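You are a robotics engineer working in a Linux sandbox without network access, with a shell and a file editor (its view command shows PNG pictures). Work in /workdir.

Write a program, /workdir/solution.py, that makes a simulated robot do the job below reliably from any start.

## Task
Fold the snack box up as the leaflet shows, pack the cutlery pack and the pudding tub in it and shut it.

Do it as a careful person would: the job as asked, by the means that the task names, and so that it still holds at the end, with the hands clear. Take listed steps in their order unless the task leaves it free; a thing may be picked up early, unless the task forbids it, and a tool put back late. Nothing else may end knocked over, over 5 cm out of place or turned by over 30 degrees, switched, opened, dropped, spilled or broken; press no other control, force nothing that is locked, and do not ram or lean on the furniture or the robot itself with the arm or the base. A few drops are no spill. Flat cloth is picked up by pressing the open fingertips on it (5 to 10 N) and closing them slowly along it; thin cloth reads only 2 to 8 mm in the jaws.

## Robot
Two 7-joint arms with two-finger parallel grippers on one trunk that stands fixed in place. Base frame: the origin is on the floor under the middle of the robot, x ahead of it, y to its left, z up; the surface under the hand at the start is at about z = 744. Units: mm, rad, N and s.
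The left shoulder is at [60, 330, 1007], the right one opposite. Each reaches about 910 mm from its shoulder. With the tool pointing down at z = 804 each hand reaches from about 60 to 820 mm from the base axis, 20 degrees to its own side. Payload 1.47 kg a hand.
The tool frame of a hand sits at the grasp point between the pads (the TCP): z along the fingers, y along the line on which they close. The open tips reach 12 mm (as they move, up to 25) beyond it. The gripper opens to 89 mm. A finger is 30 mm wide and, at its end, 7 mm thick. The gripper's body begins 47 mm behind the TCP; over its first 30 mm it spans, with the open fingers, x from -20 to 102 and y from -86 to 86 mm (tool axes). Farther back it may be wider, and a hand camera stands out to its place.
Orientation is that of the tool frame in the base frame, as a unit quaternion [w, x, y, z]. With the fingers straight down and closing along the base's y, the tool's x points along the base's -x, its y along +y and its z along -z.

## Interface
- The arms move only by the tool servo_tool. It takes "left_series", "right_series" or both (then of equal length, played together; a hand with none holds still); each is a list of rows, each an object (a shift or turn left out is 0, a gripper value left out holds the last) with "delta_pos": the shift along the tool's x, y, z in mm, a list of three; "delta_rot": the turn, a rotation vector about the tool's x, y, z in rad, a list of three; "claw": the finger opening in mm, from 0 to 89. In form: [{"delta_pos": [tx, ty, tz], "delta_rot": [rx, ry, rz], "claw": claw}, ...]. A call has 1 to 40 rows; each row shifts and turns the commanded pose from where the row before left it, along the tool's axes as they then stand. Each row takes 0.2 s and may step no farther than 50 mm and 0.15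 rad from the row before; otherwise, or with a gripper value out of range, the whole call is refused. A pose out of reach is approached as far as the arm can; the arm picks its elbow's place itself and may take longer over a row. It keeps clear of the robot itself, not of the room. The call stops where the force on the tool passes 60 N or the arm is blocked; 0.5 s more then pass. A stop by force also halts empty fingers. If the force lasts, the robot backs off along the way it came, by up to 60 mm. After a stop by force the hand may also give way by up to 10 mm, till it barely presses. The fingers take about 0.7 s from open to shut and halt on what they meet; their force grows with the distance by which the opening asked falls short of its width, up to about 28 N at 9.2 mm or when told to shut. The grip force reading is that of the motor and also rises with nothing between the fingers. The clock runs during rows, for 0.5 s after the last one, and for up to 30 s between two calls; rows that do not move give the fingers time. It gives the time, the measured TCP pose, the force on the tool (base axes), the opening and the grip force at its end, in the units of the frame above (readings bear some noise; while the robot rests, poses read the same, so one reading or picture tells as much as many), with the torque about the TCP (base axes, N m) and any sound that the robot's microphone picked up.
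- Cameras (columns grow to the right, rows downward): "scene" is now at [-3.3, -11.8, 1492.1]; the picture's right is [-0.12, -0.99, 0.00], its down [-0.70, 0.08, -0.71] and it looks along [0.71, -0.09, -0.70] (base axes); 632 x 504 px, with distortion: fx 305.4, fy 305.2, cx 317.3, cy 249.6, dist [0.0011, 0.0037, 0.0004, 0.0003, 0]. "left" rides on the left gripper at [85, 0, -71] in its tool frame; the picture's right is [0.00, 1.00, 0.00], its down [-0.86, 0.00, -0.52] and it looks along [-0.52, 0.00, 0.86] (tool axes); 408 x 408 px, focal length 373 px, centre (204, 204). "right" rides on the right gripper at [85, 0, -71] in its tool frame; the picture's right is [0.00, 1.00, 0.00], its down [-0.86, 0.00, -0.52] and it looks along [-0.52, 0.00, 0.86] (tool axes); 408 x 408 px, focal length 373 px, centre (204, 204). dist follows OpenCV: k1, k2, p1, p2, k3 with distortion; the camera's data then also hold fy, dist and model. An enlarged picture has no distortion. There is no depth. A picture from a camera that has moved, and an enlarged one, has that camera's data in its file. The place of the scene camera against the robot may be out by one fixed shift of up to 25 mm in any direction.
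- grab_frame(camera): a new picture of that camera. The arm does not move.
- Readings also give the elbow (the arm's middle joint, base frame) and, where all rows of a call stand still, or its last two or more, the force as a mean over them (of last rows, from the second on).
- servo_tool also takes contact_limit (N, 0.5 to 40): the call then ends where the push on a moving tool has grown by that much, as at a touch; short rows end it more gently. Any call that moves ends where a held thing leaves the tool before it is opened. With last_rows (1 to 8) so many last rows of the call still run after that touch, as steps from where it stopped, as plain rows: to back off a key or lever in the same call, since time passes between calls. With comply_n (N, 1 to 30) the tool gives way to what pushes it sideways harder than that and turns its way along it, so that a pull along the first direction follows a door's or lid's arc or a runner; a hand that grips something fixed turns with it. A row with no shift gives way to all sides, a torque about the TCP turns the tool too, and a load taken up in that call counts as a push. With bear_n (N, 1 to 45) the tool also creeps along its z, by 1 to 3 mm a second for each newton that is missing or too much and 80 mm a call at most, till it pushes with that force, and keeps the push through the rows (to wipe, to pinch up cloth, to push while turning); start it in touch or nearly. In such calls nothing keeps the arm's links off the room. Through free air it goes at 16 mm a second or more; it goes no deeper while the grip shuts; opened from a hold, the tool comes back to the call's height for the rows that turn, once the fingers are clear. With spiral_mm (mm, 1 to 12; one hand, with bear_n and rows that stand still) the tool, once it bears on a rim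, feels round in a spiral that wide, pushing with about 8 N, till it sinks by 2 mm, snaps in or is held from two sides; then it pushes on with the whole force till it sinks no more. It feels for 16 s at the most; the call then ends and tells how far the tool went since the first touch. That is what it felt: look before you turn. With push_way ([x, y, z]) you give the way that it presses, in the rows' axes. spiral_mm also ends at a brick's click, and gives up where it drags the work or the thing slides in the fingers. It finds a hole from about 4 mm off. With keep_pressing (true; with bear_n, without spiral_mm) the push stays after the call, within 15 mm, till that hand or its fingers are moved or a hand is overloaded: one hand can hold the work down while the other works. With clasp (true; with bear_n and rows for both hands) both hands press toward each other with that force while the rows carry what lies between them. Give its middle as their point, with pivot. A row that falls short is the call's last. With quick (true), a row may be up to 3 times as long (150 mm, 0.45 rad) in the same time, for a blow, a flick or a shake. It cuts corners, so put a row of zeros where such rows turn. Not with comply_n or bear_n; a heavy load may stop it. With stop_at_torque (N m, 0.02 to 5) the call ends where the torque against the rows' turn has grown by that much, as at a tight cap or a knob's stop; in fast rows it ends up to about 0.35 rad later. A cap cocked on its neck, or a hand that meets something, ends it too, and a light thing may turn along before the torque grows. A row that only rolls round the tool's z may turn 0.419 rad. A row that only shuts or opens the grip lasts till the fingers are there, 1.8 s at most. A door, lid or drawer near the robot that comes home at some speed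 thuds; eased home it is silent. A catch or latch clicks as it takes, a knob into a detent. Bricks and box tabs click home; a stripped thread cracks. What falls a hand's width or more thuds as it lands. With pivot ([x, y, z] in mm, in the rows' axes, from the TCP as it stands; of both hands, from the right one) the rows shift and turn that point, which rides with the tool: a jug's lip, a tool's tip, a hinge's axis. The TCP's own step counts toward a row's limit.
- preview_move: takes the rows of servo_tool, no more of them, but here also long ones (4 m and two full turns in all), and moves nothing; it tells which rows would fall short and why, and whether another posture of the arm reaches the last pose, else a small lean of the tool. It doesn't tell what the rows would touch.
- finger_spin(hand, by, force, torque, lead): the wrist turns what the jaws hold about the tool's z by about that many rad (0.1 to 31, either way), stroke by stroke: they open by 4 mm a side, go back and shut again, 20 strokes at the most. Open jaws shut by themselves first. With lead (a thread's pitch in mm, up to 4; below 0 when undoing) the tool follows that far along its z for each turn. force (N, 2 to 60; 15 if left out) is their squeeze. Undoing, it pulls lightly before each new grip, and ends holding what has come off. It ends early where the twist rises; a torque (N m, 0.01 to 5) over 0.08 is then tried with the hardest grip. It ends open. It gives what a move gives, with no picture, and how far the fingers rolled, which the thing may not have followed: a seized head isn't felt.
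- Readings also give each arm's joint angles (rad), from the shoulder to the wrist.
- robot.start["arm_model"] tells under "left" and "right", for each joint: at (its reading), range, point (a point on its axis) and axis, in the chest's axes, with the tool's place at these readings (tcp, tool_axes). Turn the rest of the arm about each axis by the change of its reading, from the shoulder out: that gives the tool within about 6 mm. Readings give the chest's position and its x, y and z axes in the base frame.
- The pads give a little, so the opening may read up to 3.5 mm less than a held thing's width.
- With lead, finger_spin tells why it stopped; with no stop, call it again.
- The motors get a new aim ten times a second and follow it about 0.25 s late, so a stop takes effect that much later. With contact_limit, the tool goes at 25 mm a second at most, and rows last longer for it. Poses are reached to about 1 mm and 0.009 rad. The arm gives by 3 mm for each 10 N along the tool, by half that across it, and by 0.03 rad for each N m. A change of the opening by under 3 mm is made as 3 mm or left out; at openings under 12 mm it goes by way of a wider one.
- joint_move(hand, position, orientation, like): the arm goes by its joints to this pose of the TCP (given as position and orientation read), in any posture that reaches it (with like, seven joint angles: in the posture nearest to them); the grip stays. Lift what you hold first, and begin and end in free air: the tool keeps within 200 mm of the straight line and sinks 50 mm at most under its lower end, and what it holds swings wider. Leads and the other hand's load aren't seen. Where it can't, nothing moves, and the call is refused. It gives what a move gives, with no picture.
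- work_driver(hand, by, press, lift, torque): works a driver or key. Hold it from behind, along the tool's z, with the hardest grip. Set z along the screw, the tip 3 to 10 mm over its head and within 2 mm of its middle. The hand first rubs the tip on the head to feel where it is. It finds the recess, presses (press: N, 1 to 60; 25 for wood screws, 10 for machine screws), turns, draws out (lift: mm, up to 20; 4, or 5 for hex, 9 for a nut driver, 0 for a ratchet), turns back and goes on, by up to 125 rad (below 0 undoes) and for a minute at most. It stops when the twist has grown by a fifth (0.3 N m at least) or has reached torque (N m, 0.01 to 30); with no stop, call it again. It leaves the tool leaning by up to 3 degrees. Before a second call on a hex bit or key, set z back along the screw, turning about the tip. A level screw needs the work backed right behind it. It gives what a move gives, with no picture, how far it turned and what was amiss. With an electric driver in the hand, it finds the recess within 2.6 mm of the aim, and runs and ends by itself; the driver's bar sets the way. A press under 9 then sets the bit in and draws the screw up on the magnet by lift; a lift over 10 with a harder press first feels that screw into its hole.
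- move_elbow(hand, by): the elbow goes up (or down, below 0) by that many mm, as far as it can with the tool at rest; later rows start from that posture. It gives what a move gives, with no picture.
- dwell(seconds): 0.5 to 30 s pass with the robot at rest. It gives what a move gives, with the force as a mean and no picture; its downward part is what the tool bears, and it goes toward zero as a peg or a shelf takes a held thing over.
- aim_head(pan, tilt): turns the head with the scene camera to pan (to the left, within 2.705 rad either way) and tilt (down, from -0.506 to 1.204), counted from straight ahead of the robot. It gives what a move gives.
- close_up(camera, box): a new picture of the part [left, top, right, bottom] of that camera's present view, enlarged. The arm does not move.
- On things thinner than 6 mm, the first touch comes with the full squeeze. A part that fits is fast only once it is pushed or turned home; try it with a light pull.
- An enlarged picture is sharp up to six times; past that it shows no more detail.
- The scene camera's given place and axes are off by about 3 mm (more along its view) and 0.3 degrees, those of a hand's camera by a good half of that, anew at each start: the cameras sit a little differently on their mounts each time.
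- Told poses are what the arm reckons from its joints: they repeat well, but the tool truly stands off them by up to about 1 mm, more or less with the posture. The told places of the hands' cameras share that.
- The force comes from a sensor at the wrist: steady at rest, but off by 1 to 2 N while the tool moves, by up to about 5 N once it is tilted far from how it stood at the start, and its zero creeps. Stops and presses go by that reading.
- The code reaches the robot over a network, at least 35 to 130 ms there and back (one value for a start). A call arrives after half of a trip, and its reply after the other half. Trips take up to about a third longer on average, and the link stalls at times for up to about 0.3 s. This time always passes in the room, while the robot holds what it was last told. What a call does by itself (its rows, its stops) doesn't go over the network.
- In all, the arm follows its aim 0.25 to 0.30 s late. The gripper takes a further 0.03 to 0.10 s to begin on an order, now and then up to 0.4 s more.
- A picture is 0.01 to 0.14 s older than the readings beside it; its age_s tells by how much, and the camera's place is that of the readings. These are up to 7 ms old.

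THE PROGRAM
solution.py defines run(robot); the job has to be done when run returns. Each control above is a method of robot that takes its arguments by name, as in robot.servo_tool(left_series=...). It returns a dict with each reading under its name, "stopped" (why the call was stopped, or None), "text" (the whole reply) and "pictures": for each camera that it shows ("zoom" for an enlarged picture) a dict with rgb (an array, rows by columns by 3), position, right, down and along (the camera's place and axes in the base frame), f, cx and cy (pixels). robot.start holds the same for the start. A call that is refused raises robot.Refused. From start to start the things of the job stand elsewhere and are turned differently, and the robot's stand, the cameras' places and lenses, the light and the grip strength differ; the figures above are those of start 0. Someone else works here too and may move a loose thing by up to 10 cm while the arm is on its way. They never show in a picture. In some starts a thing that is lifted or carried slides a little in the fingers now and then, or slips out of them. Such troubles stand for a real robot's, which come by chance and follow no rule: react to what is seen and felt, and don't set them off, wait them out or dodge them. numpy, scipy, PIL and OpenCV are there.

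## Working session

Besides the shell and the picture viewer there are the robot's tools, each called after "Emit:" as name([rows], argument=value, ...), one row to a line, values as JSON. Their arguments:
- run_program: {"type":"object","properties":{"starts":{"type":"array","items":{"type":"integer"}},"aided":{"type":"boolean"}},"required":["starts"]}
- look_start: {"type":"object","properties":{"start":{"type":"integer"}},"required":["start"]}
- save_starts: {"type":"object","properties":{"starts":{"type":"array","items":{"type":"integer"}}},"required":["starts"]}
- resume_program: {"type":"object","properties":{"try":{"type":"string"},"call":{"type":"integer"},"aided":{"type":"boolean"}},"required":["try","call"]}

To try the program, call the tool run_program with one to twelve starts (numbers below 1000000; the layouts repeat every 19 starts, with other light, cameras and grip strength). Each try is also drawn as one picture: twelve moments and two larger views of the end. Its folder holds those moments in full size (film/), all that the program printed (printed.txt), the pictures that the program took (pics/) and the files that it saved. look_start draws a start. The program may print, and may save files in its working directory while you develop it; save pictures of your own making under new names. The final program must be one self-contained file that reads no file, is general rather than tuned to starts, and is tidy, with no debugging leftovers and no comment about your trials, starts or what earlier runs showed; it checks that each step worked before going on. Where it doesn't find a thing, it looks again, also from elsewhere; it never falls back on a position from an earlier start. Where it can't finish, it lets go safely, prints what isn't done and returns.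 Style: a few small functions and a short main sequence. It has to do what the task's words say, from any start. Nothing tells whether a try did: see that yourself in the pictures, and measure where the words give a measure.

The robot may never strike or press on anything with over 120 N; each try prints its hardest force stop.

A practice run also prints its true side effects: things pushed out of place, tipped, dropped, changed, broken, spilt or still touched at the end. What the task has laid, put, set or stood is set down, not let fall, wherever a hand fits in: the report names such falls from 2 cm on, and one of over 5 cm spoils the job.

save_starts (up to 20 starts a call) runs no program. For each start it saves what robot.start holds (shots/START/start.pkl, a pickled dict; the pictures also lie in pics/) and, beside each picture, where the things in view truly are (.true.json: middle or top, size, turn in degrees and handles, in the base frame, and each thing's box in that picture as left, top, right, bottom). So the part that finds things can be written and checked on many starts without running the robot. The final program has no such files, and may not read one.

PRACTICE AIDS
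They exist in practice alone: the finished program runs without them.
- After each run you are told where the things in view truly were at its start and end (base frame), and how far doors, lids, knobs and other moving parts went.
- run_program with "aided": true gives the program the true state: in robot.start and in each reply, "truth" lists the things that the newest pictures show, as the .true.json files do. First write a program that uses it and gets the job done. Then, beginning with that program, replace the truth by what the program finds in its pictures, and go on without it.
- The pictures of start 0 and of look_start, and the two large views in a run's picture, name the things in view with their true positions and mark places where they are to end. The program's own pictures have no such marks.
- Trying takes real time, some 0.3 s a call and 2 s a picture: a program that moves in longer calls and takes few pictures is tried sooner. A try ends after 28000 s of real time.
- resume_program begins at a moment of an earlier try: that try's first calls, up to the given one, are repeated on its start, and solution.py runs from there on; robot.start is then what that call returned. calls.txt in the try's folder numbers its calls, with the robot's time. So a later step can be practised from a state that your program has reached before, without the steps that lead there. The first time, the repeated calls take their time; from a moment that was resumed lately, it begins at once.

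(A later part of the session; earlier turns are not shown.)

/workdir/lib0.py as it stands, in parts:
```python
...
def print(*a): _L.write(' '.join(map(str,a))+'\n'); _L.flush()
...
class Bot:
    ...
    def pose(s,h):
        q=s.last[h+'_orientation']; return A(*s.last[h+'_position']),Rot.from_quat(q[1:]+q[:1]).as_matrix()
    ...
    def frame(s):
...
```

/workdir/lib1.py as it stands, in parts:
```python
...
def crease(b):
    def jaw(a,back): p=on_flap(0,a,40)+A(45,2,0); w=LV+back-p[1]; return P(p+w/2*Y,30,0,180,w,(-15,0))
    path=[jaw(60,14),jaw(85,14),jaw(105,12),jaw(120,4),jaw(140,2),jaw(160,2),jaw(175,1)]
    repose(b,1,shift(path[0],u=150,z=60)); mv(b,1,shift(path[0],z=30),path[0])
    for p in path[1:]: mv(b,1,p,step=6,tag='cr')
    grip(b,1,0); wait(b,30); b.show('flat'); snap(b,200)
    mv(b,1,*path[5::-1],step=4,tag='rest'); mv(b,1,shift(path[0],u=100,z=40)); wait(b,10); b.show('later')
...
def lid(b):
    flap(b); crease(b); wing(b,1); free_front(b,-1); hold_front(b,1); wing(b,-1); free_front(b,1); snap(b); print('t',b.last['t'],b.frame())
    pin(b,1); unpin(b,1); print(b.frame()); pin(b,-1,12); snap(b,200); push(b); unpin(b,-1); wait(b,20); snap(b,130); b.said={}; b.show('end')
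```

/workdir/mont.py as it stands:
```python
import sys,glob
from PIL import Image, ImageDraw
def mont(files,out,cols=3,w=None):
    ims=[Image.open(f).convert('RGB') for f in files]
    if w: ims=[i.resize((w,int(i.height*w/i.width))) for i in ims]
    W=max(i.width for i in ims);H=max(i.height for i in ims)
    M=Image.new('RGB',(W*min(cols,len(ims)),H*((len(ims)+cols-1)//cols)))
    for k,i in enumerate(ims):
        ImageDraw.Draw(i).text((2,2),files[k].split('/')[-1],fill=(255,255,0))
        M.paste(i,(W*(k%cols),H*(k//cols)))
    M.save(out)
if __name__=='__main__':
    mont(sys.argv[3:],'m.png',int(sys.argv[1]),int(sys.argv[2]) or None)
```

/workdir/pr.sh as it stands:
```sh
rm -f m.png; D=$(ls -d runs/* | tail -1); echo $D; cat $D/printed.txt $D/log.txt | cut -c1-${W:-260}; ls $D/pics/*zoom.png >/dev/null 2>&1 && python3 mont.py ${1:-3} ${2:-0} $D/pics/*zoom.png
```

```bash
cd /workdir && W=170 sh pr.sh 4 330 | grep -v -e repose -e ' J ' -e SOUND
```

```text
runs/051_start10
(array([ 490.3, -195.3,  738.4]), -94.43)
CLICK ['heard: click, click']
pin z=-1.1 |r e-0.5,0.3,2.9 F0.1,-2.8,8.4 | BW=89 FW=87 LLW=95 LOW=90 LWT=80 RBE=90 RFE=90 RIW=91 RLW=94 ROW=90 RWT=88 box -0,-0,1 -94 0
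(array([ 490.3, -195.3,  738.4]), -94.27)
CLICK ['heard: click, click']
pin z=-6.2 |l e0.7,0.2,7.3 F-2.7,-4.2,13.1 | FW=89 LFE=90 LIW=91 LWT=88 TF=60 box -0,-0,1 -94 0
(4, 85, 43, 0, 14) |r F0.5,0.2,1.4 w58.0 | L=5 TF=84 box -0,-0,1 -94 0
(20, 98, 41, 3, 10) |r F0.5,0.5,1.6 w52.0 | BW=91 L=16 TF=99 box -0,-0,1 -94 0
(35, 108, 40, 8, 3) |r F0.6,-0.1,3.5 w46.0 | L=30 TF=108 box -0,-0,1 -94 0
(45, 112, 40, 12) |r F0.5,-1.4,3.3 w44.8 | L=42 TF=112 box -0,-0,1 -94 0
(56, 115, 38, 18) |r F-0.3,-1.4,1.7 w44.4 | L=54 TF=114 box -0,-0,1 -94 0
(63, 115, 36, 20) |r F0.5,-1.9,4.0 w45.2 | L=60 box -0,-0,1 -94 0
(69, 113, 33, 20) |r F0.4,-2.3,3.7 w45.2 | L=68 TF=111 box -0,-0,1 -94 0
86 |r F0.3,0.2,0.8 w65.2 | L=85 TF=95 box -0,-0,1 -94 0
89 |r F0.5,0.7,2.6 w65.6 |  box -0,-0,1 -94 0
91 |r F-0.2,0.6,2.3 w65.6 | L=89 TF=91 box -0,-0,1 -94 0
93 |r F1.5,0.3,2.1 w65.6 | L=91 TF=89 box -0,1,1 -94 0
97 |r e-0.9,2.1,4.9 F0.6,1.4,8.1 w66.4 |  box -0,1,1 -94 0
up |r F0.3,0.0,0.1 |  box -0,1,1 -94 0
end |l F-0.1,-0.4,1.7 |r F0.1,-0.1,0.3 | BW=91 FW=89 LFE=90 LIW=91 LLW=95 LOW=90 LWT=88 L=91 RBE=90 RFE=90 RIW=91 RLW=94 ROW=90 RWT=88 box -0,1,1 -94 0
```

View /workdir/m.png

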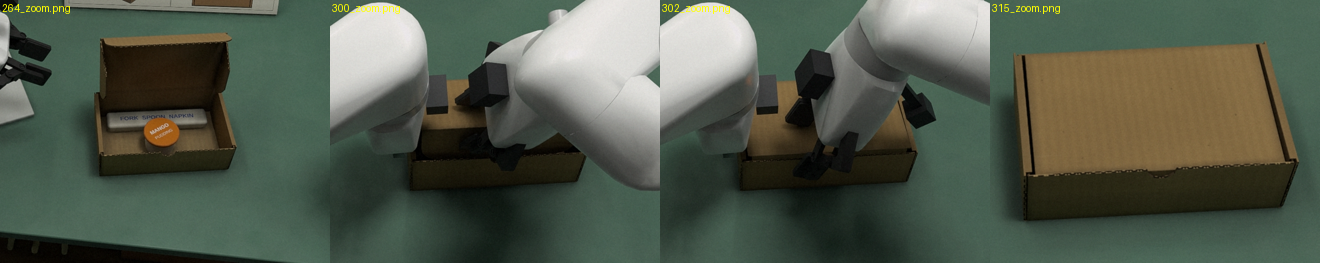

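Emit:
save_starts(starts=[19,20,21,22,23,24,25,26,27,28,29,30,31,32,33,34,35,36,37])

```text
shots/19: start.pkl, pics/000_scene.true.json, pics/000_right.true.json, pics/000_left.true.json
shots/20: start.pkl, pics/000_scene.true.json, pics/000_right.true.json, pics/000_left.true.json
shots/21: start.pkl, pics/000_scene.true.json, pics/000_right.true.json, pics/000_left.true.json
shots/22: start.pkl, pics/000_scene.true.json, pics/000_right.true.json, pics/000_left.true.json
shots/23: start.pkl, pics/000_scene.true.json, pics/000_right.true.json, pics/000_left.true.json
shots/24: start.pkl, pics/000_scene.true.json, pics/000_right.true.json, pics/000_left.true.json
shots/25: start.pkl, pics/000_scene.true.json, pics/000_right.true.json, pics/000_left.true.json
shots/26: start.pkl, pics/000_scene.true.json, pics/000_right.true.json, pics/000_left.true.json
shots/27: start.pkl, pics/000_scene.true.json, pics/000_right.true.json, pics/000_left.true.json
shots/28: start.pkl, pics/000_scene.true.json, pics/000_right.true.json, pics/000_left.true.json
shots/29: start.pkl, pics/000_scene.true.json, pics/000_right.true.json, pics/000_left.true.json
shots/30: start.pkl, pics/000_scene.true.json, pics/000_right.true.json, pics/000_left.true.json
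shots/31: start.pkl, pics/000_scene.true.json, pics/000_right.true.json, pics/000_left.true.json
shots/32: start.pkl, pics/000_scene.true.json, pics/000_right.true.json, pics/000_left.true.json
shots/33: start.pkl, pics/000_scene.true.json, pics/000_right.true.json, pics/000_left.true.json
shots/34: start.pkl, pics/000_scene.true.json, pics/000_right.true.json, pics/000_left.true.json
shots/35: start.pkl, pics/000_scene.true.json, pics/000_right.true.json, pics/000_left.true.json
shots/36: start.pkl, pics/000_scene.true.json, pics/000_right.true.json, pics/000_left.true.json
shots/37: start.pkl, pics/000_scene.true.json, pics/000_right.true.json, pics/000_left.true.json
```

```bash
cd /workdir && cp lib1.py lib1_good.py && python3 - <<'E'
import json,glob,pickle,numpy as np
for k in range(19):
  for s in (k,k+19):
    T={}
    for f in glob.glob(f'shots/{s}/pics/*.true.json'):
        for t in json.load(open(f))['things']: T[t['name']]=t
    st=pickle.load(open(f'shots/{s}/start.pkl','rb'))
    g=lambda n:('%d,%d,%d y%d t%d'%(*T[n]['centre'],T[n]['yaw'],T[n]['tilt'])) if n in T else '-'
    if s<19 or k<4: print(s,g('snack box'),'|',g('cutlery pack'),'|',g('pudding tub'),'|',np.round(st['left_position']).astype(int),np.round(st['right_position']).astype(int),st['head pan, tilt'])
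    else: assert T['cutlery pack']['tilt']<5 and T['pudding tub']['tilt']<5
print([ (n,T[n].get('size')) for n in T if 'size' in T[n]])
E
python3 mont.py 5 380 $(for i in $(seq 19 37); do echo shots/$i/pics/000_scene.png; done)
```

```text
0 567,-161,745 y-94 t0 | 766,165,762 y-161 t0 | 685,54,772 y111 t0 | [441 139 996] [ 429 -175 1071] [-0.119, 0.778]
19 567,-161,745 y-94 t0 | 766,165,762 y-161 t0 | 685,54,772 y111 t0 | [ 441  140 1007] [ 443 -239 1022] [-0.072, 0.864]
1 440,-171,742 y-68 t0 | 669,250,757 y-121 t0 | 679,113,767 y151 t0 | [ 434  160 1065] [ 429 -174 1063] [-0.101, 0.869]
20 440,-171,742 y-68 t0 | 669,250,757 y-121 t0 | 679,113,767 y151 t0 | [286 518 976] [ 522 -218  992] [-0.019, 0.988]
2 510,-139,749 y-66 t0 | 619,188,764 y-29 t0 | 755,202,774 y-117 t0 | [ 442  137 1055] [ 371 -125 1070] [0.051, 0.878]
21 510,-139,749 y-66 t0 | 619,188,764 y-29 t0 | 755,202,774 y-117 t0 | [ 464  177 1002] [ 425 -183 1061] [-0.061, 0.942]
3 547,-224,734 y-104 t0 | 583,107,750 y-34 t0 | 720,110,759 y-122 t0 | [ 448  118 1005] [ 435 -264 1013] [-0.143, 0.888]
22 547,-224,734 y-104 t0 | 583,107,750 y-34 t0 | 720,110,759 y-122 t0 | [ 435  156 1071] [ 378 -266 1076] [-0.087, 0.86]
4 521,-176,735 y-95 t0 | 557,112,750 y-25 t0 | 692,136,760 y-113 t0 | [ 443  135 1026] [ 452 -284  972] [-0.129, 0.744]
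5 550,-377,751 y-106 t0 | 693,66,766 y-81 t0 | 788,-32,776 y-169 t0 | [ 390   44 1062] [ 440 -466 1069] [-0.211, 0.801]
6 428,-80,743 y-77 t0 | 473,196,760 y89 t1 | 396,310,768 y1 t1 | [ 410  215 1067] [ 444 -130 1041] [0.147, 1.012]
7 558,-281,737 y-85 t0 | 785,-23,753 y151 t1 | 649,-35,763 y62 t1 | [461  44 980] [ 411 -356 1053] [-0.548, 0.733]
8 562,-78,740 y-115 t0 | 658,341,755 y-62 t0 | 780,278,765 y-150 t0 | [ 430  289 1014] [ 430 -171 1044] [0.059, 0.949]
9 439,-170,742 y-31 t0 | 537,278,758 y154 t0 | 401,256,767 y66 t0 | [ 440  240 1022] [ 517 -224  990] [0.003, 1.068]
10 490,-201,739 y-92 t0 | 656,57,755 y11 t0 | 751,156,764 y-77 t0 | [ 384   74 1065] [ 521 -294 1015] [-0.134, 0.888]
11 315,-558,750 y-83 t0 | 599,-169,765 y78 t0 | 544,-43,775 y-10 t0 | [457 -70 989] [  69 -730  991] [-0.536, 0.916]
12 617,-158,746 y-179 t0 | 749,197,762 y-130 t0 | 736,60,771 y142 t0 | [ 431  168 1057] [ 413 -211 1050] [0.164, 0.707]
13 571,-302,734 y-168 t0 | 478,179,750 y-108 t0 | 518,48,759 y164 t0 | [ 449  110 1013] [ 294 -259  991] [-0.33, 0.848]
14 593,-206,749 y-66 t0 | 722,286,764 y115 t0 | 603,354,774 y27 t0 | [438 151 988] [ 416 -203 1033] [0.024, 0.693]
15 568,-64,751 y-82 t0 | 631,383,766 y-27 t0 | 767,402,776 y-115 t0 | [ 498  378 1067] [ 389  -47 1079] [0.227, 0.841]
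16 620,-347,744 y-43 t0 | 705,94,760 y-96 t0 | 771,-26,769 y176 t0 | [ 388   52 1074] [ 446 -334 1032] [-0.182, 0.817]
17 595,-288,747 y-127 t0 | 758,41,762 y59 t0 | 747,178,772 y-29 t0 | [ 388   53 1075] [ 425 -344 1081] [-0.105, 0.855]
18 558,-193,742 y-101 t0 | 705,44,759 y-7 t1 | 826,109,768 y-95 t1 | [ 377  104 1072] [ 388 -252 1052] [-0.211, 0.853]
[('snack box', [201.0, 117.0, 2.0]), ('cutlery pack', [165.0, 32.0, 17.0]), ('snack box inside', [162.0, 91.0]), ('pudding tub', [56.0, 56.0, 36.0]), ('white kitchen board', [150.0, 260.0, 8.0])]
```

View /workdir/m.png

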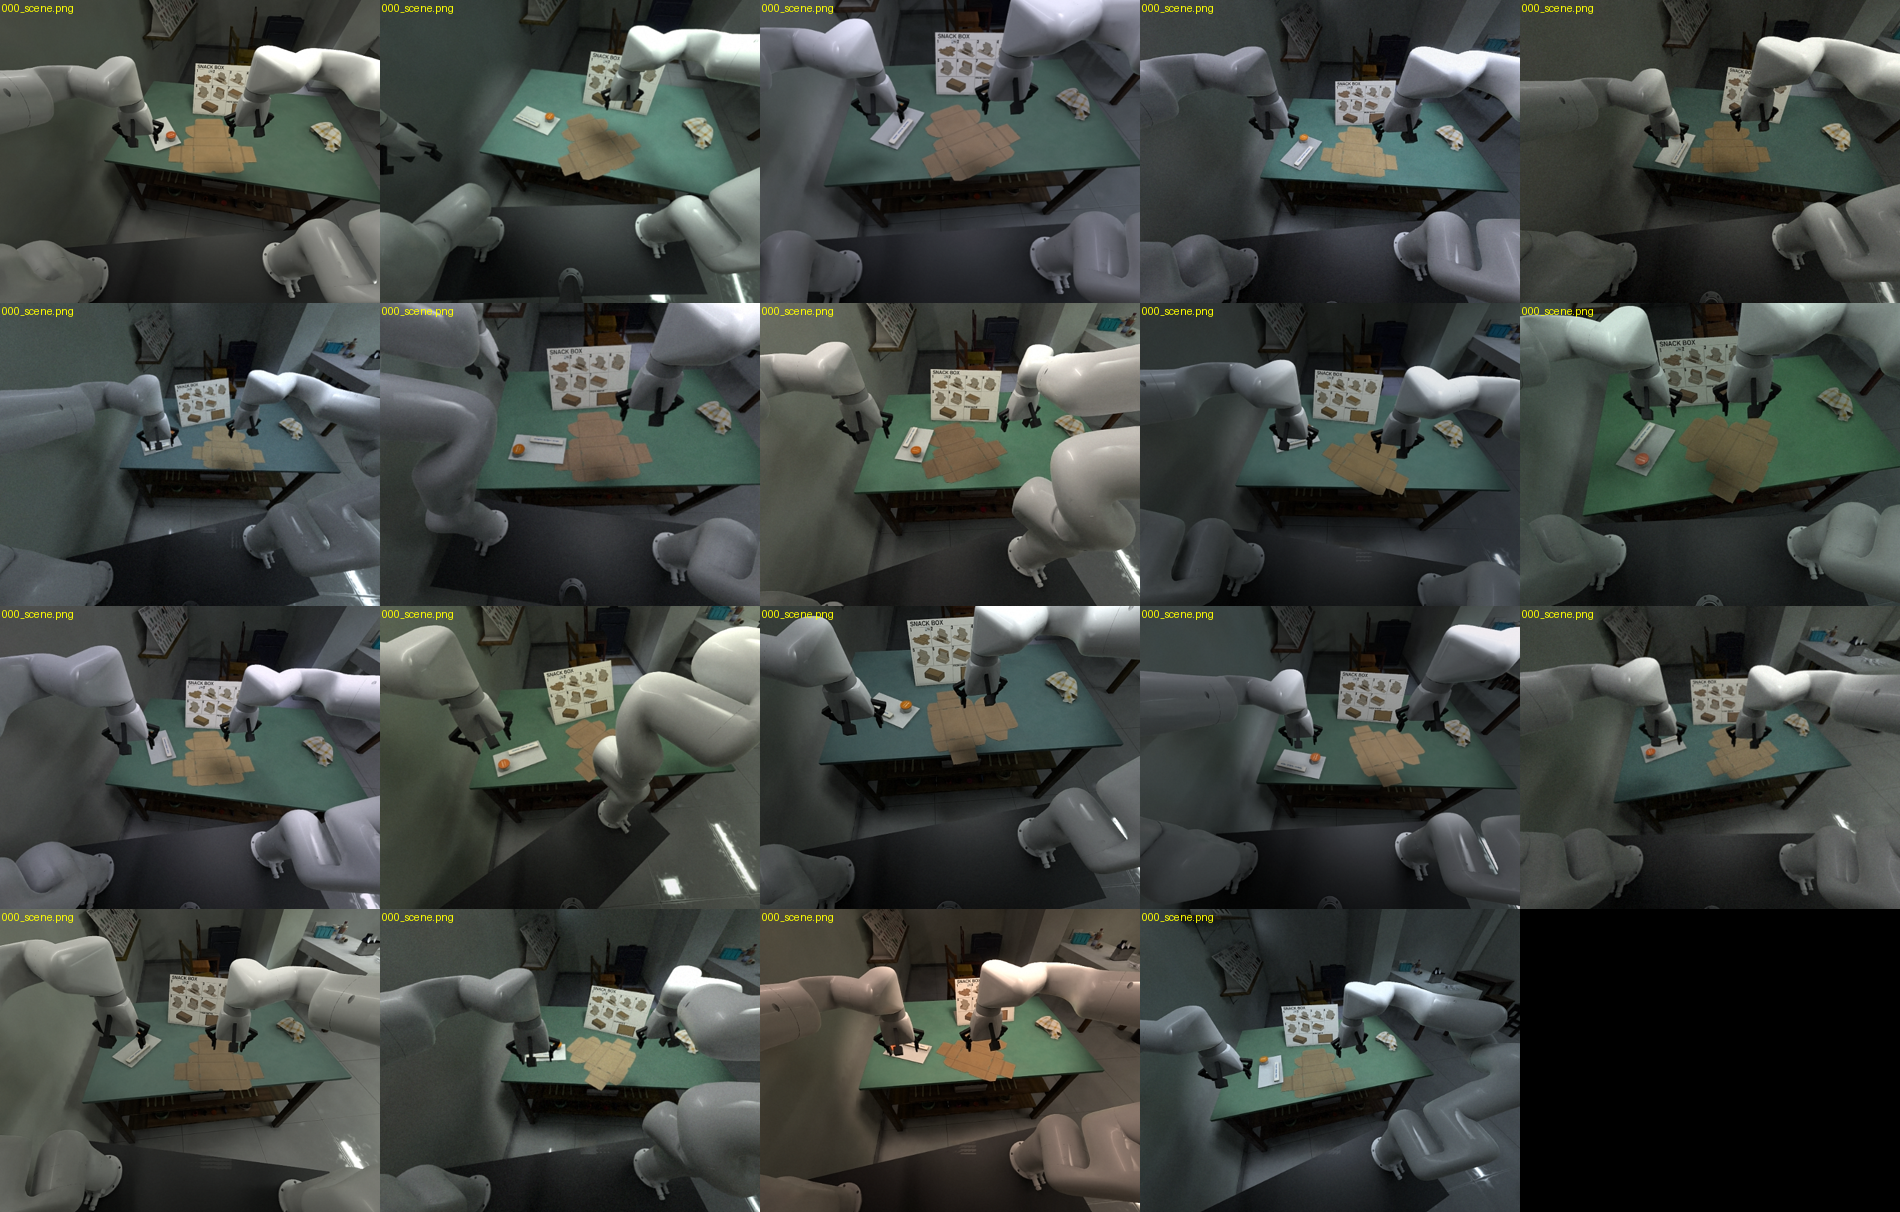

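```bash
cd /workdir && cat > col.py <<'E'
import json,glob,pickle,numpy as np,cv2
def load(s):
    T={}
    for f in glob.glob(f'shots/{s}/pics/*.true.json'):
        for t in json.load(open(f))['things']: T[t['name']]=t
    return T,pickle.load(open(f'shots/{s}/start.pkl','rb'))
if __name__=='__main__':
  M=[]
  for s in range(38):
    T,st=load(s); c=st['pictures']['scene']
    if s in(0,24,28): print({k:(np.round(v,3).tolist() if k not in('rgb','model') else getattr(v,'shape',v)) for k,v in c.items()})
    im=cv2.GaussianBlur(c['rgb'].astype(np.float32),(0,0),1)+4
    H,W=im.shape[:2]; y,x=np.mgrid[:H,:W]
    d=np.array(c['along'])+((x-c['cx'])/c['f'])[...,None]*c['right']+((y-c['cy'])/c['f'])[...,None]*c['down']
    P=c['position']+d*((743-c['position'][2])/d[...,2:]); m=np.linalg.norm(P[...,:2]-T['snack box']['centre'][:2]-np.array([100,0]),axis=2)<450
    m&=im.sum(2)>90
    a=np.log(im[...,0]/im[...,1])[m]; b=np.log(im[...,2]/im[...,1])[m]
    h=np.histogram2d(-b,a,bins=150,range=[[-.5,1.3],[-.9,.9]])[0]; t=np.zeros((150,150,3),np.uint8)
    for k in range(3): t[...,k]=np.clip(np.histogram2d(-b,a,bins=150,range=[[-.5,1.3],[-.9,.9]],weights=(im[...,k]/im.max(2))[m])[0]/(h+1e-6)*np.minimum(1,np.log1p(h)/5)*255,0,255)
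    t[42,::4]=90; t[::4,75]=90; t[0]=t[:,0]=128; cv2.putText(t,str(s),(3,145),0,.4,(255,255,255)); M.append(t)
  M+=[M[0]*0]*2
  cv2.imwrite('m.png',np.vstack([np.hstack(M[i:i+10]) for i in range(0,40,10)])[...,::-1])
  print([ (round(load(s)[1]['pictures']['scene']['f']),round(load(s)[1]['pictures']['scene'].get('dist',[0])[0],3)) for s in range(38)], [round(load(s)[1]['pictures']['left']['f']) for s in range(10)])
E
python3 col.py
```

```text
{'position': [-3.3, -11.8, 1492.1], 'right': [-0.119, -0.993, 0.0], 'down': [-0.697, 0.084, -0.712], 'along': [0.707, -0.085, -0.702], 'f': 305.4, 'cx': 317.3, 'cy': 249.6, 'fy': 305.2, 'dist': [0.001, 0.004, 0.0, 0.0, 0.0], 'model': 'radial', 'age_s': 0.029, 'rgb': (504, 632, 3)}
{'position': [-9.5, -19.0, 1484.7], 'right': [-0.201, -0.98, 0.0], 'down': [-0.739, 0.152, -0.657], 'along': [0.643, -0.132, -0.754], 'f': 239.8, 'cx': 317.3, 'cy': 249.6, 'fy': 239.7, 'dist': [0.001, 0.004, 0.0, 0.0, 0.0], 'model': 'radial', 'age_s': 0.05, 'rgb': (504, 632, 3)}
{'position': [-18.4, -3.4, 1472.2], 'right': [-0.041, -0.999, 0.0], 'down': [-0.838, 0.034, -0.545], 'along': [0.544, -0.022, -0.839], 'f': 323.8, 'cx': 317.3, 'cy': 249.6, 'fy': 323.6, 'dist': [0.001, 0.004, 0.0, 0.0, 0.0], 'model': 'radial', 'age_s': 0.091, 'rgb': (504, 632, 3)}
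[(305, np.float64(0.001)), (316, np.float64(0.001)), (256, np.float64(0.001)), (306, np.float64(0.001)), (259, np.float64(0.001)), (285, np.float64(0.001)), (305, np.float64(0.001)), (243, np.float64(0.001)), (312, np.float64(0.001)), (321, np.float64(0.001)), (258, np.float64(0.001)), (261, np.float64(0.001)), (251, np.float64(0.001)), (247, np.float64(0.001)), (309, np.float64(0.001)), (280, np.float64(0.001)), (302, np.float64(0.001)), (269, np.float64(0.001)), (261, np.float64(0.001)), (289, np.float64(0.001)), (260, np.float64(0.001)), (330, np.float64(0.001)), (250, np.float64(0.001)), (258, np.float64(0.001)), (240, np.float64(0.001)), (293, np.float64(0.001)), (297, np.float64(0.001)), (285, np.float64(0.001)), (324, np.float64(0.001)), (260, np.float64(0.001)), (274, np.float64(0.001)), (330, np.float64(0.001)), (259, np.float64(0.001)), (255, np.float64(0.001)), (291, np.float64(0.001)), (261, np.float64(0.001)), (276, np.float64(0.001)), (242, np.float64(0.001))] [373, 373, 373, 373, 373, 373, 373, 373, 373, 373]
```

View /workdir/m.png

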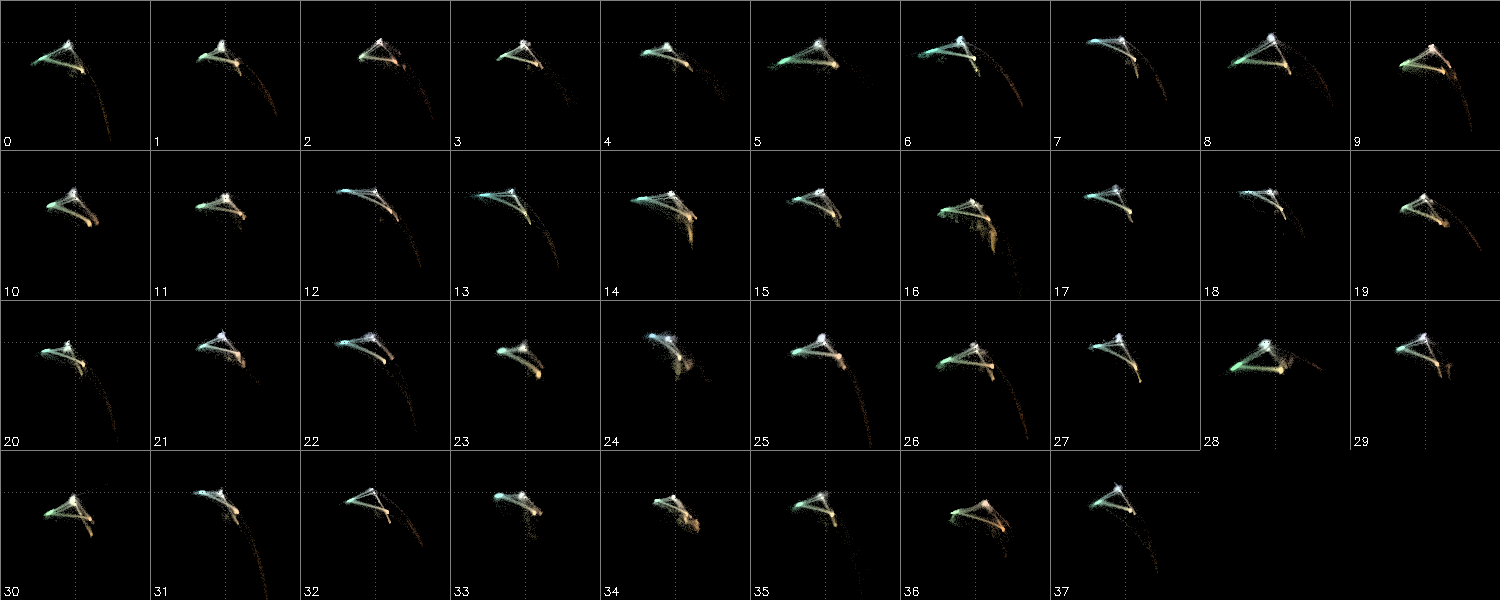

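```bash
cd /workdir && mkdir -p src && cat > src/a_geometry.py <<'E'
"""Folds the snack box, packs the cutlery pack and the pudding tub, and shuts the lid.

Lengths are in mm and angles in degrees. The box frame has its origin on the table under the
middle of the base panel, u to the right, v toward the lid and z up. Hand poses are written for
the right hand (side +1) and are mirrored in u for the left hand (side -1).
"""
import itertools
import math
from collections import namedtuple

import cv2
import numpy as np
from scipy.spatial.transform import Rotation

RIGHT, LEFT = 1, -1
SIDES = (RIGHT, LEFT)
NAME = {RIGHT: "right", LEFT: "left"}
X, Y, Z = np.eye(3)


class Setback(Exception):
    """A step did not work out; it may be tried again."""


# ---------------------------------------------------------------- geometry

Pose = namedtuple("Pose", "p R claw")


def vec(*values):
    return np.array(values, float)


def unit(v):
    return v / np.linalg.norm(v)


def sin(angle):
    return math.sin(math.radians(angle))


def cos(angle):
    return math.cos(math.radians(angle))


def bearing(v):
    return math.degrees(math.atan2(v[1], v[0]))


def wrap(angle, period=360):
    return (angle + period / 2) % period - period / 2


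def rot(axis, angle):
    return cv2.Rodrigues(axis * math.radians(angle))[0]


def turn_between(a, b):
    return Rotation.from_matrix(a.T @ b).as_rotvec()


def upright(camera):
    """Tool axes with the fingers straight down and the hand camera on that bearing."""
    return rot(Z, camera) * vec(1, -1, -1)


def tip_at(point, out=0, front=0, camera=180, claw=0, spot=(0, 0)):
    """The pose that puts a spot (tool x, y) of the fingertips at a point, the hand leaning out and to the front."""
    R = rot(X, front) @ rot(Y, out) @ upright(camera)
    length = math.sqrt(55 ** 2 - (claw / 2 - 9) ** 2) - 29.8
    return Pose(vec(*point) - R @ vec(*spot, length), R, claw)


def turned(pose, pivot, axis, angle):
    Q, pivot = rot(axis, angle), vec(*pivot)
    return Pose(pivot + Q @ (pose.p - pivot), Q @ pose.R, pose.claw)


def shifted(pose, u=0, v=0, z=0, claw=None):
    return Pose(pose.p + vec(u, v, z), pose.R, pose.claw if claw is None else claw)


def drawn_back(pose, distance, claw=None):
    return shifted(pose, *(-distance * pose.R[:, 2]), claw=claw)


# ---------------------------------------------------------------- the blank

Panel = namedtuple("Panel", "parent hinge axis outline")
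CREASE, SIDE_CREASE, EAR_CREASE = 58.5, 100.85, 98.5
WALL, LID, CARD = 62.2, 114.3, 1.5


def make_panels():
    """The panels of the flat blank, parents first, keyed by name or by (name, side)."""
    def flat(points):
        return np.array([(u, v, CARD / 2) for u, v in points])

    def middle(parent, v, half):
        return Panel(parent, vec(0, v, CARD / 2), np.sign(v) * X, flat(half + [(-a, b) for a, b in half[::-1]]))

    panels = {
        "base": middle(None, 0, [(SIDE_CREASE, -CREASE), (SIDE_CREASE, CREASE)]),
        "front": middle("base", -CREASE, [(98.5, -CREASE), (98.5, -120.3)]),
        "back": middle("base", CREASE, [(98.5, CREASE), (98.5, 120.7)]),
        "lid": middle("back", 120.7, [(93, 120.7), (93, 235)]),
        "flap": middle("lid", 235, [(88.5, 235), (88.5, 276), (81, 288), (70, 292.3)]),
    }
    ear = [(EAR_CREASE, 120.3), (130, 116.5), (153, 103.5), (153, 63), (EAR_CREASE, 61)]
    for side in SIDES:
        for name, parent, outline in (
                ("front ear", "front", [(u, -v) for u, v in ear]),
                ("back ear", "back", ear),
                ("outer", "base", [(SIDE_CREASE, -59), (162.9, -59), (162.9, 59), (SIDE_CREASE, 59)]),
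                ("top", ("outer", side), [(162.9, -56.5), (167.7, -56.5), (167.7, 56.5), (162.9, 56.5)]),
                ("inner", ("top", side), [(167.7, -56.5), (229, -53.5), (229, 53.5), (167.7, 56.5)]),
                ("wing", "lid", [(93, 123), (108.5, 125.5), (120.5, 134), (146.7, 171.5), (146.7, 211.5), (93, 231)])):
            points = flat([(side * u, v) for u, v in outline])
            panels[name, side] = Panel(parent, points[0], -side * Y, points)
    return panels


PANELS = make_panels()
PLACE = ("x", "y", "yaw")


def flat_blank(x, y, z, yaw):
    """A state of the box: its place on the table and the angle of every crease."""
    return {"x": x, "y": y, "z": z, "yaw": yaw, **dict.fromkeys(PANELS, 0.0)}


def box_frame(box):
    return vec(box["x"], box["y"], box["z"]), rot(Z, box["yaw"])


def outlines(box):
    """The outline of every panel in the base frame."""
    frames, result = {None: box_frame(box)}, {}
    for key, panel in PANELS.items():
        origin, R = frames[panel.parent]
        Q = R @ rot(panel.axis, box[key])
        frames[key] = origin + (R - Q) @ panel.hinge, Q
        result[key] = frames[key][0] + panel.outline @ Q.T
    return result

E
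cat > src/b_vision.py <<'E'

# ---------------------------------------------------------------- seeing

CELL = 5
GRID = np.stack(np.mgrid[0:1100:CELL, -1000:700:CELL], -1).astype(float)


class View:
    """A picture with its camera."""

    def __init__(self, picture, offset=0):
        self.rgb = cv2.GaussianBlur(np.asarray(picture["rgb"], np.float32), (0, 0), 1)
        self.position = vec(*picture["position"]) + offset
        self.axes = vec(picture["right"], picture["down"], picture["along"])
        self.focal, self.centre = picture["f"], vec(picture["cx"], picture["cy"]) - 0.5

    def project(self, points):
        local = (points - self.position) @ self.axes.T
        return local[..., :2] / np.maximum(local[..., 2:], 20) * self.focal + self.centre

    def on_level(self, pixels, z):
        rays = (pixels - self.centre) / self.focal @ self.axes[:2] + self.axes[2]
        return self.position + rays * (z - self.position[2]) / rays[..., 2:]

    def from_above(self, image, z, grid=GRID):
        pixels = self.project(np.dstack([grid, np.full(grid.shape[:2], z)]))
        return cv2.remap(image, pixels.astype(np.float32), None, cv2.INTER_LINEAR)

    def cover(self, polygons):
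        mask = np.zeros(self.rgb.shape[:2], np.uint8)
        for polygon in polygons:
            cv2.fillConvexPoly(mask, np.round(self.project(polygon) * 16).astype(np.int32), 1, shift=4)
        return mask


class Palette:
    """How white things, the table and the card look to one camera, learnt from a picture of the flat blank."""

    def __init__(self, view, region):
        pixels = view.rgb[region]
        level = np.percentile(pixels.sum(1), 75) / 3
        self.white, self.floor = np.ones(3), 0.04 * level
        tints = self.tint(pixels[pixels.sum(1) > level])
        self.tints = vec((0, 0), (-0.35, -0.12), (0.15, -0.3))
        for _ in range(8):
            kind = ((tints[:, None] - self.tints) ** 2).sum(2).argmin(1)
            for k in np.unique(kind):
                self.tints[k] = np.median(tints[kind == k], 0)
        self.white = np.exp(np.insert(self.tints[0], 1, 0))
        self.tints -= self.tints[0].copy()

    def tint(self, rgb):
        log = np.log(rgb / self.white + self.floor)
        return log[..., ::2] - log[..., 1:2]

    def evidence(self, view):
        """+1 on card, -1 on the table and about 0 on anything grey, such as the arms."""
        distance = ((self.tint(view.rgb)[..., None, :] - self.tints) ** 2).sum(-1)
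        weight = np.exp((distance.min(-1, keepdims=True) - distance) / 0.02)
        return (weight @ vec(-0.05, -1, 1) / weight.sum(-1)).astype(np.float32)


def climb(score, state, steps, halvings=7):
    """Maximises a score by trying each entry of the state up and down, in ever smaller steps."""
    best = score(state)
    for level in range(halvings):
        for _ in range(8):
            before = best
            for key, sign in itertools.product(steps, (1, -1)):
                trial = {**state, key: state[key] + sign * steps[key] / 2 ** level}
                value = score(trial)
                if value > best:
                    state, best = trial, value
            if best == before:
                break
    return state


def overlap(box, view, evidence):
    mask = view.cover(outlines(box).values())
    return cv2.mean(evidence, mask)[0] * cv2.countNonZero(mask)


def stencil(polygons, yaw):
    """Polygons of the box frame as a kernel over GRID."""
    kernel = np.zeros((161, 161), np.float32)
    for polygon in polygons:
        cells = (np.asarray(polygon)[:, :2] @ rot(Z, yaw)[:2, :2].T)[:, ::-1] / CELL + 80
        cv2.fillConvexPoly(kernel, np.round(cells).astype(np.int32), 1)
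    return kernel


def find_blank(view, evidence, z):
    """Searches the whole table for the flat blank."""
    plan, found = view.from_above(evidence, z), []
    for yaw in range(-270, 90, 6):
        match = cv2.filter2D(plan, -1, stencil([p.outline for p in PANELS.values()], yaw), borderType=cv2.BORDER_CONSTANT)
        found.append((match.max(), *GRID.reshape(-1, 2)[match.argmax()], yaw))
    _, x, y, yaw = max(found)
    return flat_blank(x, y, z, yaw)

E
cat > t1.py <<'E'
exec(open('src/a_geometry.py').read()+open('src/b_vision.py').read())
from col import load
import time
K={'front wall':(0,-58.5),'back wall':(0,58.5),'left outer wall':(-100.85,0),'right outer wall':(100.85,0),'left wall top':(-162.85,0),'right wall top':(162.85,0),'left inner wall':(-167.7,0),'right inner wall':(167.7,0),'lid':(0,120.7),'tuck flap':(0,235)}
def true(T):
    a=[(0,0)];w=[T['snack box']['centre'][:2]]
    for n,k in K.items():
        if 'snack box '+n in T: a.append(k); w.append(T['snack box '+n]['pivot'][:2])
    a=np.array(a)@[1,1j]; w=np.array(w)@[1,1j]
    e=np.sum((w-w.mean())*np.conj(a-a.mean())); e/=abs(e); o=w.mean()-e*a.mean()
    return o.real,o.imag,T['snack box']['centre'][2]-.75,math.degrees(np.angle(e))
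if __name__=='__main__':
  M=[]
  for s in range(38):
    T,st=load(s); t=true(T); t0=time.time()
    v=View(st['pictures']['scene']); reg=v.cover([vec((400,-700,743),(850,-700,743),(850,200,743),(400,200,743))])>0
    pal=Palette(v,reg); E=pal.evidence(v); b=find_blank(v,E,t[2]); b=climb(lambda b:overlap(b,v,E),b,dict(x=8,y=8,yaw=4))
    o='%d scene %.1f %.1f %.2f'%(s,b['x']-t[0],b['y']-t[1],wrap(b['yaw']-t[3]))
    M.append(v.from_above(E,t[2])[::-1,::-1][:180,30:310])
    w=View(st['pictures']['right']); m=w.cover(outlines(b).values())
    if m.mean()>.25:
        E=pal.evidence(w); b=climb(lambda b:overlap(b,w,E),b,dict(x=8,y=8,yaw=4)); o+=' | R %.1f %.1f %.2f'%(b['x']-t[0],b['y']-t[1],wrap(b['yaw']-t[3]))
        m=cv2.erode(w.cover(outlines(b).values()),np.ones((9,9)))>0; o+=' dtint %s'%(np.median(pal.tint(w.rgb[m]),0)-pal.tints[2]).round(2)
    print(o)
  M+=[M[0]*0]*4
  cv2.imwrite('m.png',np.vstack([np.hstack(M[i:i+7]) for i in range(0,42,7)])*127+128)
E
time python3 t1.py
```

```text
0 scene 23.2 -7.8 0.44 | R 0.3 0.3 -0.12 dtint [-0.03  0.05]
1 scene -3.2 7.4 0.23 | R 2.7 -1.3 0.11 dtint [-0.06  0.01]
2 scene 13.5 1.1 -0.01 | R -0.5 0.6 -0.26 dtint [-0.12 -0.04]
3 scene 15.1 -2.0 -0.05 | R 0.0 -2.1 0.20 dtint [0.05 0.03]
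4 scene 14.3 -0.9 0.47 | R 1.2 2.7 0.03 dtint [0.   0.08]
5 scene 8.7 -5.5 -0.08 | R -2.8 0.4 -0.20 dtint [0.05 0.02]
6 scene 10.7 -4.3 -0.21 | R -1.3 -0.3 0.10 dtint [0.06 0.03]
7 scene 18.5 -8.2 0.38 | R -1.4 1.5 0.32 dtint [-0.01  0.01]
8 scene 8.8 2.8 0.50 | R -5.9 -1.2 0.50 dtint [-0.08 -0.12]
9 scene 3.7 -2.4 0.22 | R 1.1 -0.8 0.22 dtint [-0.1  -0.05]
10 scene 9.8 4.9 0.17 | R -0.2 -1.6 -0.08 dtint [ 0.05 -0.09]
11 scene 2.8 -7.3 -0.23
12 scene 2.2 -8.9 1.05 | R 2.0 -1.2 -0.26 dtint [-0.12  0.03]
13 scene 10.7 -8.1 0.55 | R -2.3 1.8 0.05 dtint [0.11 0.08]
14 scene 10.3 -8.0 -0.38 | R -1.6 -1.0 0.12 dtint [-0.13 -0.04]
15 scene 13.7 -1.9 -179.80 | R 3.5 0.1 -179.80 dtint [-0.03 -0.09]
16 scene 11.8 -4.7 -0.27 | R -1.1 2.3 -0.27 dtint [0.04 0.11]
17 scene 6.5 -2.1 -0.26 | R 0.1 0.4 -0.14 dtint [ 0.01 -0.11]
18 scene 4.2 -2.6 0.27 | R -1.5 3.9 0.02 dtint [-0.06  0.06]
19 scene 17.7 -5.1 0.19 | R 1.2 2.1 0.19 dtint [0.01 0.03]
20 scene 3.1 -3.0 0.23 | R -1.6 2.7 0.11 dtint [-0.05  0.  ]
21 scene 5.7 -0.9 -0.26 | R -0.4 -0.4 -0.01 dtint [-0.02 -0.03]
22 scene 5.0 -7.1 -0.12 | R 4.1 0.6 0.13 dtint [-0.01 -0.08]
23 scene 8.6 -5.7 0.08 | R 1.8 1.6 -0.23 dtint [0.   0.02]
24 scene 4.7 -6.9 -0.14 | R 0.7 2.6 -0.14 dtint [ 0.14 -0.06]
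25 scene 10.4 -4.3 0.15 | R -0.6 -0.3 -0.04 dtint [-0.02 -0.05]
26 scene 12.6 -4.2 0.29 | R -0.8 1.5 -0.21 dtint [0.03 0.02]
27 scene 0.1 2.1 0.02 | R -0.9 -0.7 0.02 dtint [-0.03 -0.03]
28 scene 10.0 2.7 -0.24 | R -0.1 -1.2 0.07 dtint [ 0.07 -0.06]
29 scene 4.6 0.7 -0.30 | R 1.5 -0.3 -0.30 dtint [0.04 0.06]
30 scene -11.1 1.7 -1.08
31 scene 8.8 2.7 -0.09 | R -1.2 -3.0 -0.09 dtint [ 0.04 -0.01]
32 scene 7.8 -4.5 0.42 | R 0.8 2.0 0.17 dtint [0.03 0.  ]
33 scene 11.2 -4.1 -0.06 | R 0.9 -2.0 0.44 dtint [-0. -0.]
34 scene 13.7 -5.0 -179.74 | R 0.1 0.0 179.95 dtint [0.04 0.02]
35 scene 2.2 -3.4 -0.06 | R 0.8 -1.0 -0.06 dtint [ 0.03 -0.05]
36 scene -206.4 -13.3 31.09 | R -83.9 -72.8 66.59 dtint [-0.14  0.03]
37 scene 6.8 3.9 -0.11 | R -2.9 -1.2 0.14 dtint [ 0.17 -0.14][ WARN:0@14.987] global loadsave.cpp:1063 imwrite_ Unsupported depth image for selected encoder is fallbacked to CV_8U.

real	0m15.132s
user	0m14.983s
sys	0m0.234s
```

View /workdir/m.png

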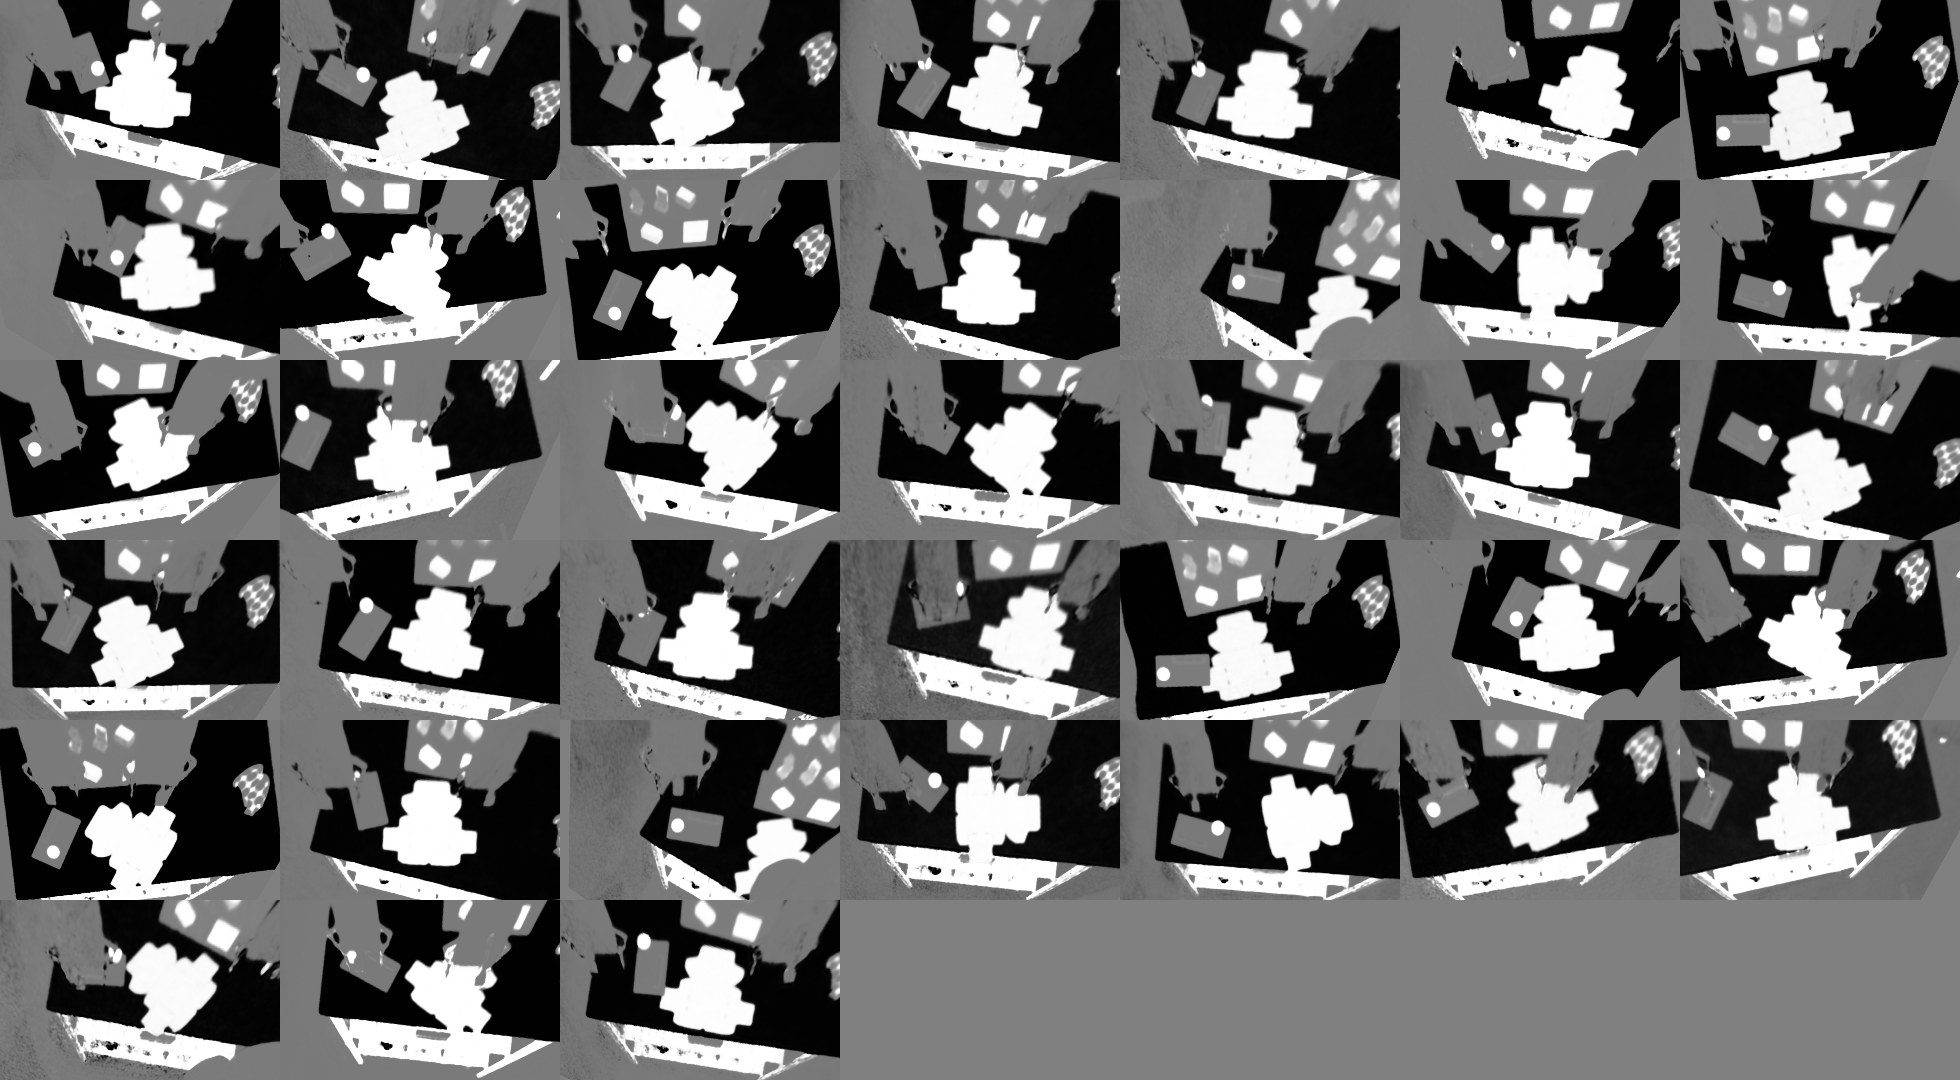

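```bash
cd /workdir && grep -h STOP runs/0[2-5]*/log.txt | cut -c1-110 | sed 's/row [0-9]*/row N/' | sort | uniq -c; grep -B1 -A1 -h "STOP.*left the\|STOP.*held" runs/0[2-5]*/log.txt | cut -c1-100 | head -24; python3 mont.py 6 300 $(for i in 0 2 3 4 5 10 12 13 14 17 18 21 23 24 26 33 36 37; do echo shots/$i/pics/000_left.png; done)
```

```text
      1 STOP stopped in row N (right hand): the force on the tool changed by as much as was asked (hand
      1 STOP stopped in row N (right hand): the force on the tool changed by as much as was asked; the 
      1 STOP stopped in row N (right hand): the force on the tool passed its limit at 76 N (the reading
      1 STOP stopped in row N (right hand): the held thing left the tool; the commanded pose is now th
      8 STOP stopped in row N (right hand): the held thing left the tool; the commanded pose is now the
== t 146.8 left front ear 64.7 (array([ 487.1, -226.1,  738.4]), -95.39)
STOP stopped in row 4 (right hand): the held thing left the tool; the commanded pose is now the
pinched |l F-1.3,-0.7,-1.4 w2.0 |r F0.4,-0.2,0.1 w60.0 | BW=64 FW=87 LBE=76 LFE=65 LWT=1 RBE=74 RFE=
--
== t 189.2 right inner wall 96.5 (array([ 484.9, -229.7,  738.4]), -95.56)
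STOP stopped in row 4 (right hand): the held thing left the tool; the commanded pose is now the
tilt |r F-0.4,-0.3,3.7 w40.4 | BW=65 FW=87 LBE=76 LFE=64 LWT=1 RBE=90 RFE=90 RIW=96 RLW=1 ROW=90 RWT
--
(72, 108, 24, 30) |r e0.4,1.1,6.2 F0.1,0.3,7.5 w70.0 | L=83 TF=61 box -1,3,23 -95 23
STOP stopped in row 4 (right hand): the held thing left the tool; the commanded pose is now the
open |r F0.2,0.6,0.9 w60.8 | L=75 TF=26 box 1,25,2 -95 1
--
(48, 60) |r F-1.0,0.3,3.5 w67.6 | L=-2 RBE=90 TF=104 box -2,-50,1 -94 0
STOP stopped in row 3 (right hand): the held thing left the tool; the commanded pose is now the
(49, 78) |r F0.4,-0.8,1.0 w59.6 | BW=88 TF=101 box -1,-58,1 -94 0
--
(50, 95) |r F0.1,-0.8,1.7 w53.6 | L=50 box -1,5,1 -94 0
STOP stopped in row 3 (right hand): the held thing left the tool; the commanded pose is now the
(52, 112) |r F0.3,-0.6,1.6 w44.8 | L=55 TF=93 box -0,12,1 -95 0
--
open |r e-1.2,9.0,20.1 F6.1,0.5,29.8 w90.4 | RFE=90 TF=76 box -0,-0,1 -94 0
STOP stopped in row 2 (right hand): the held thing left the tool; the commanded pose is now the
up |r F0.1,0.5,0.5 w88.4 | L=17 TF=63 box 1,-23,1 -95 0
--
```

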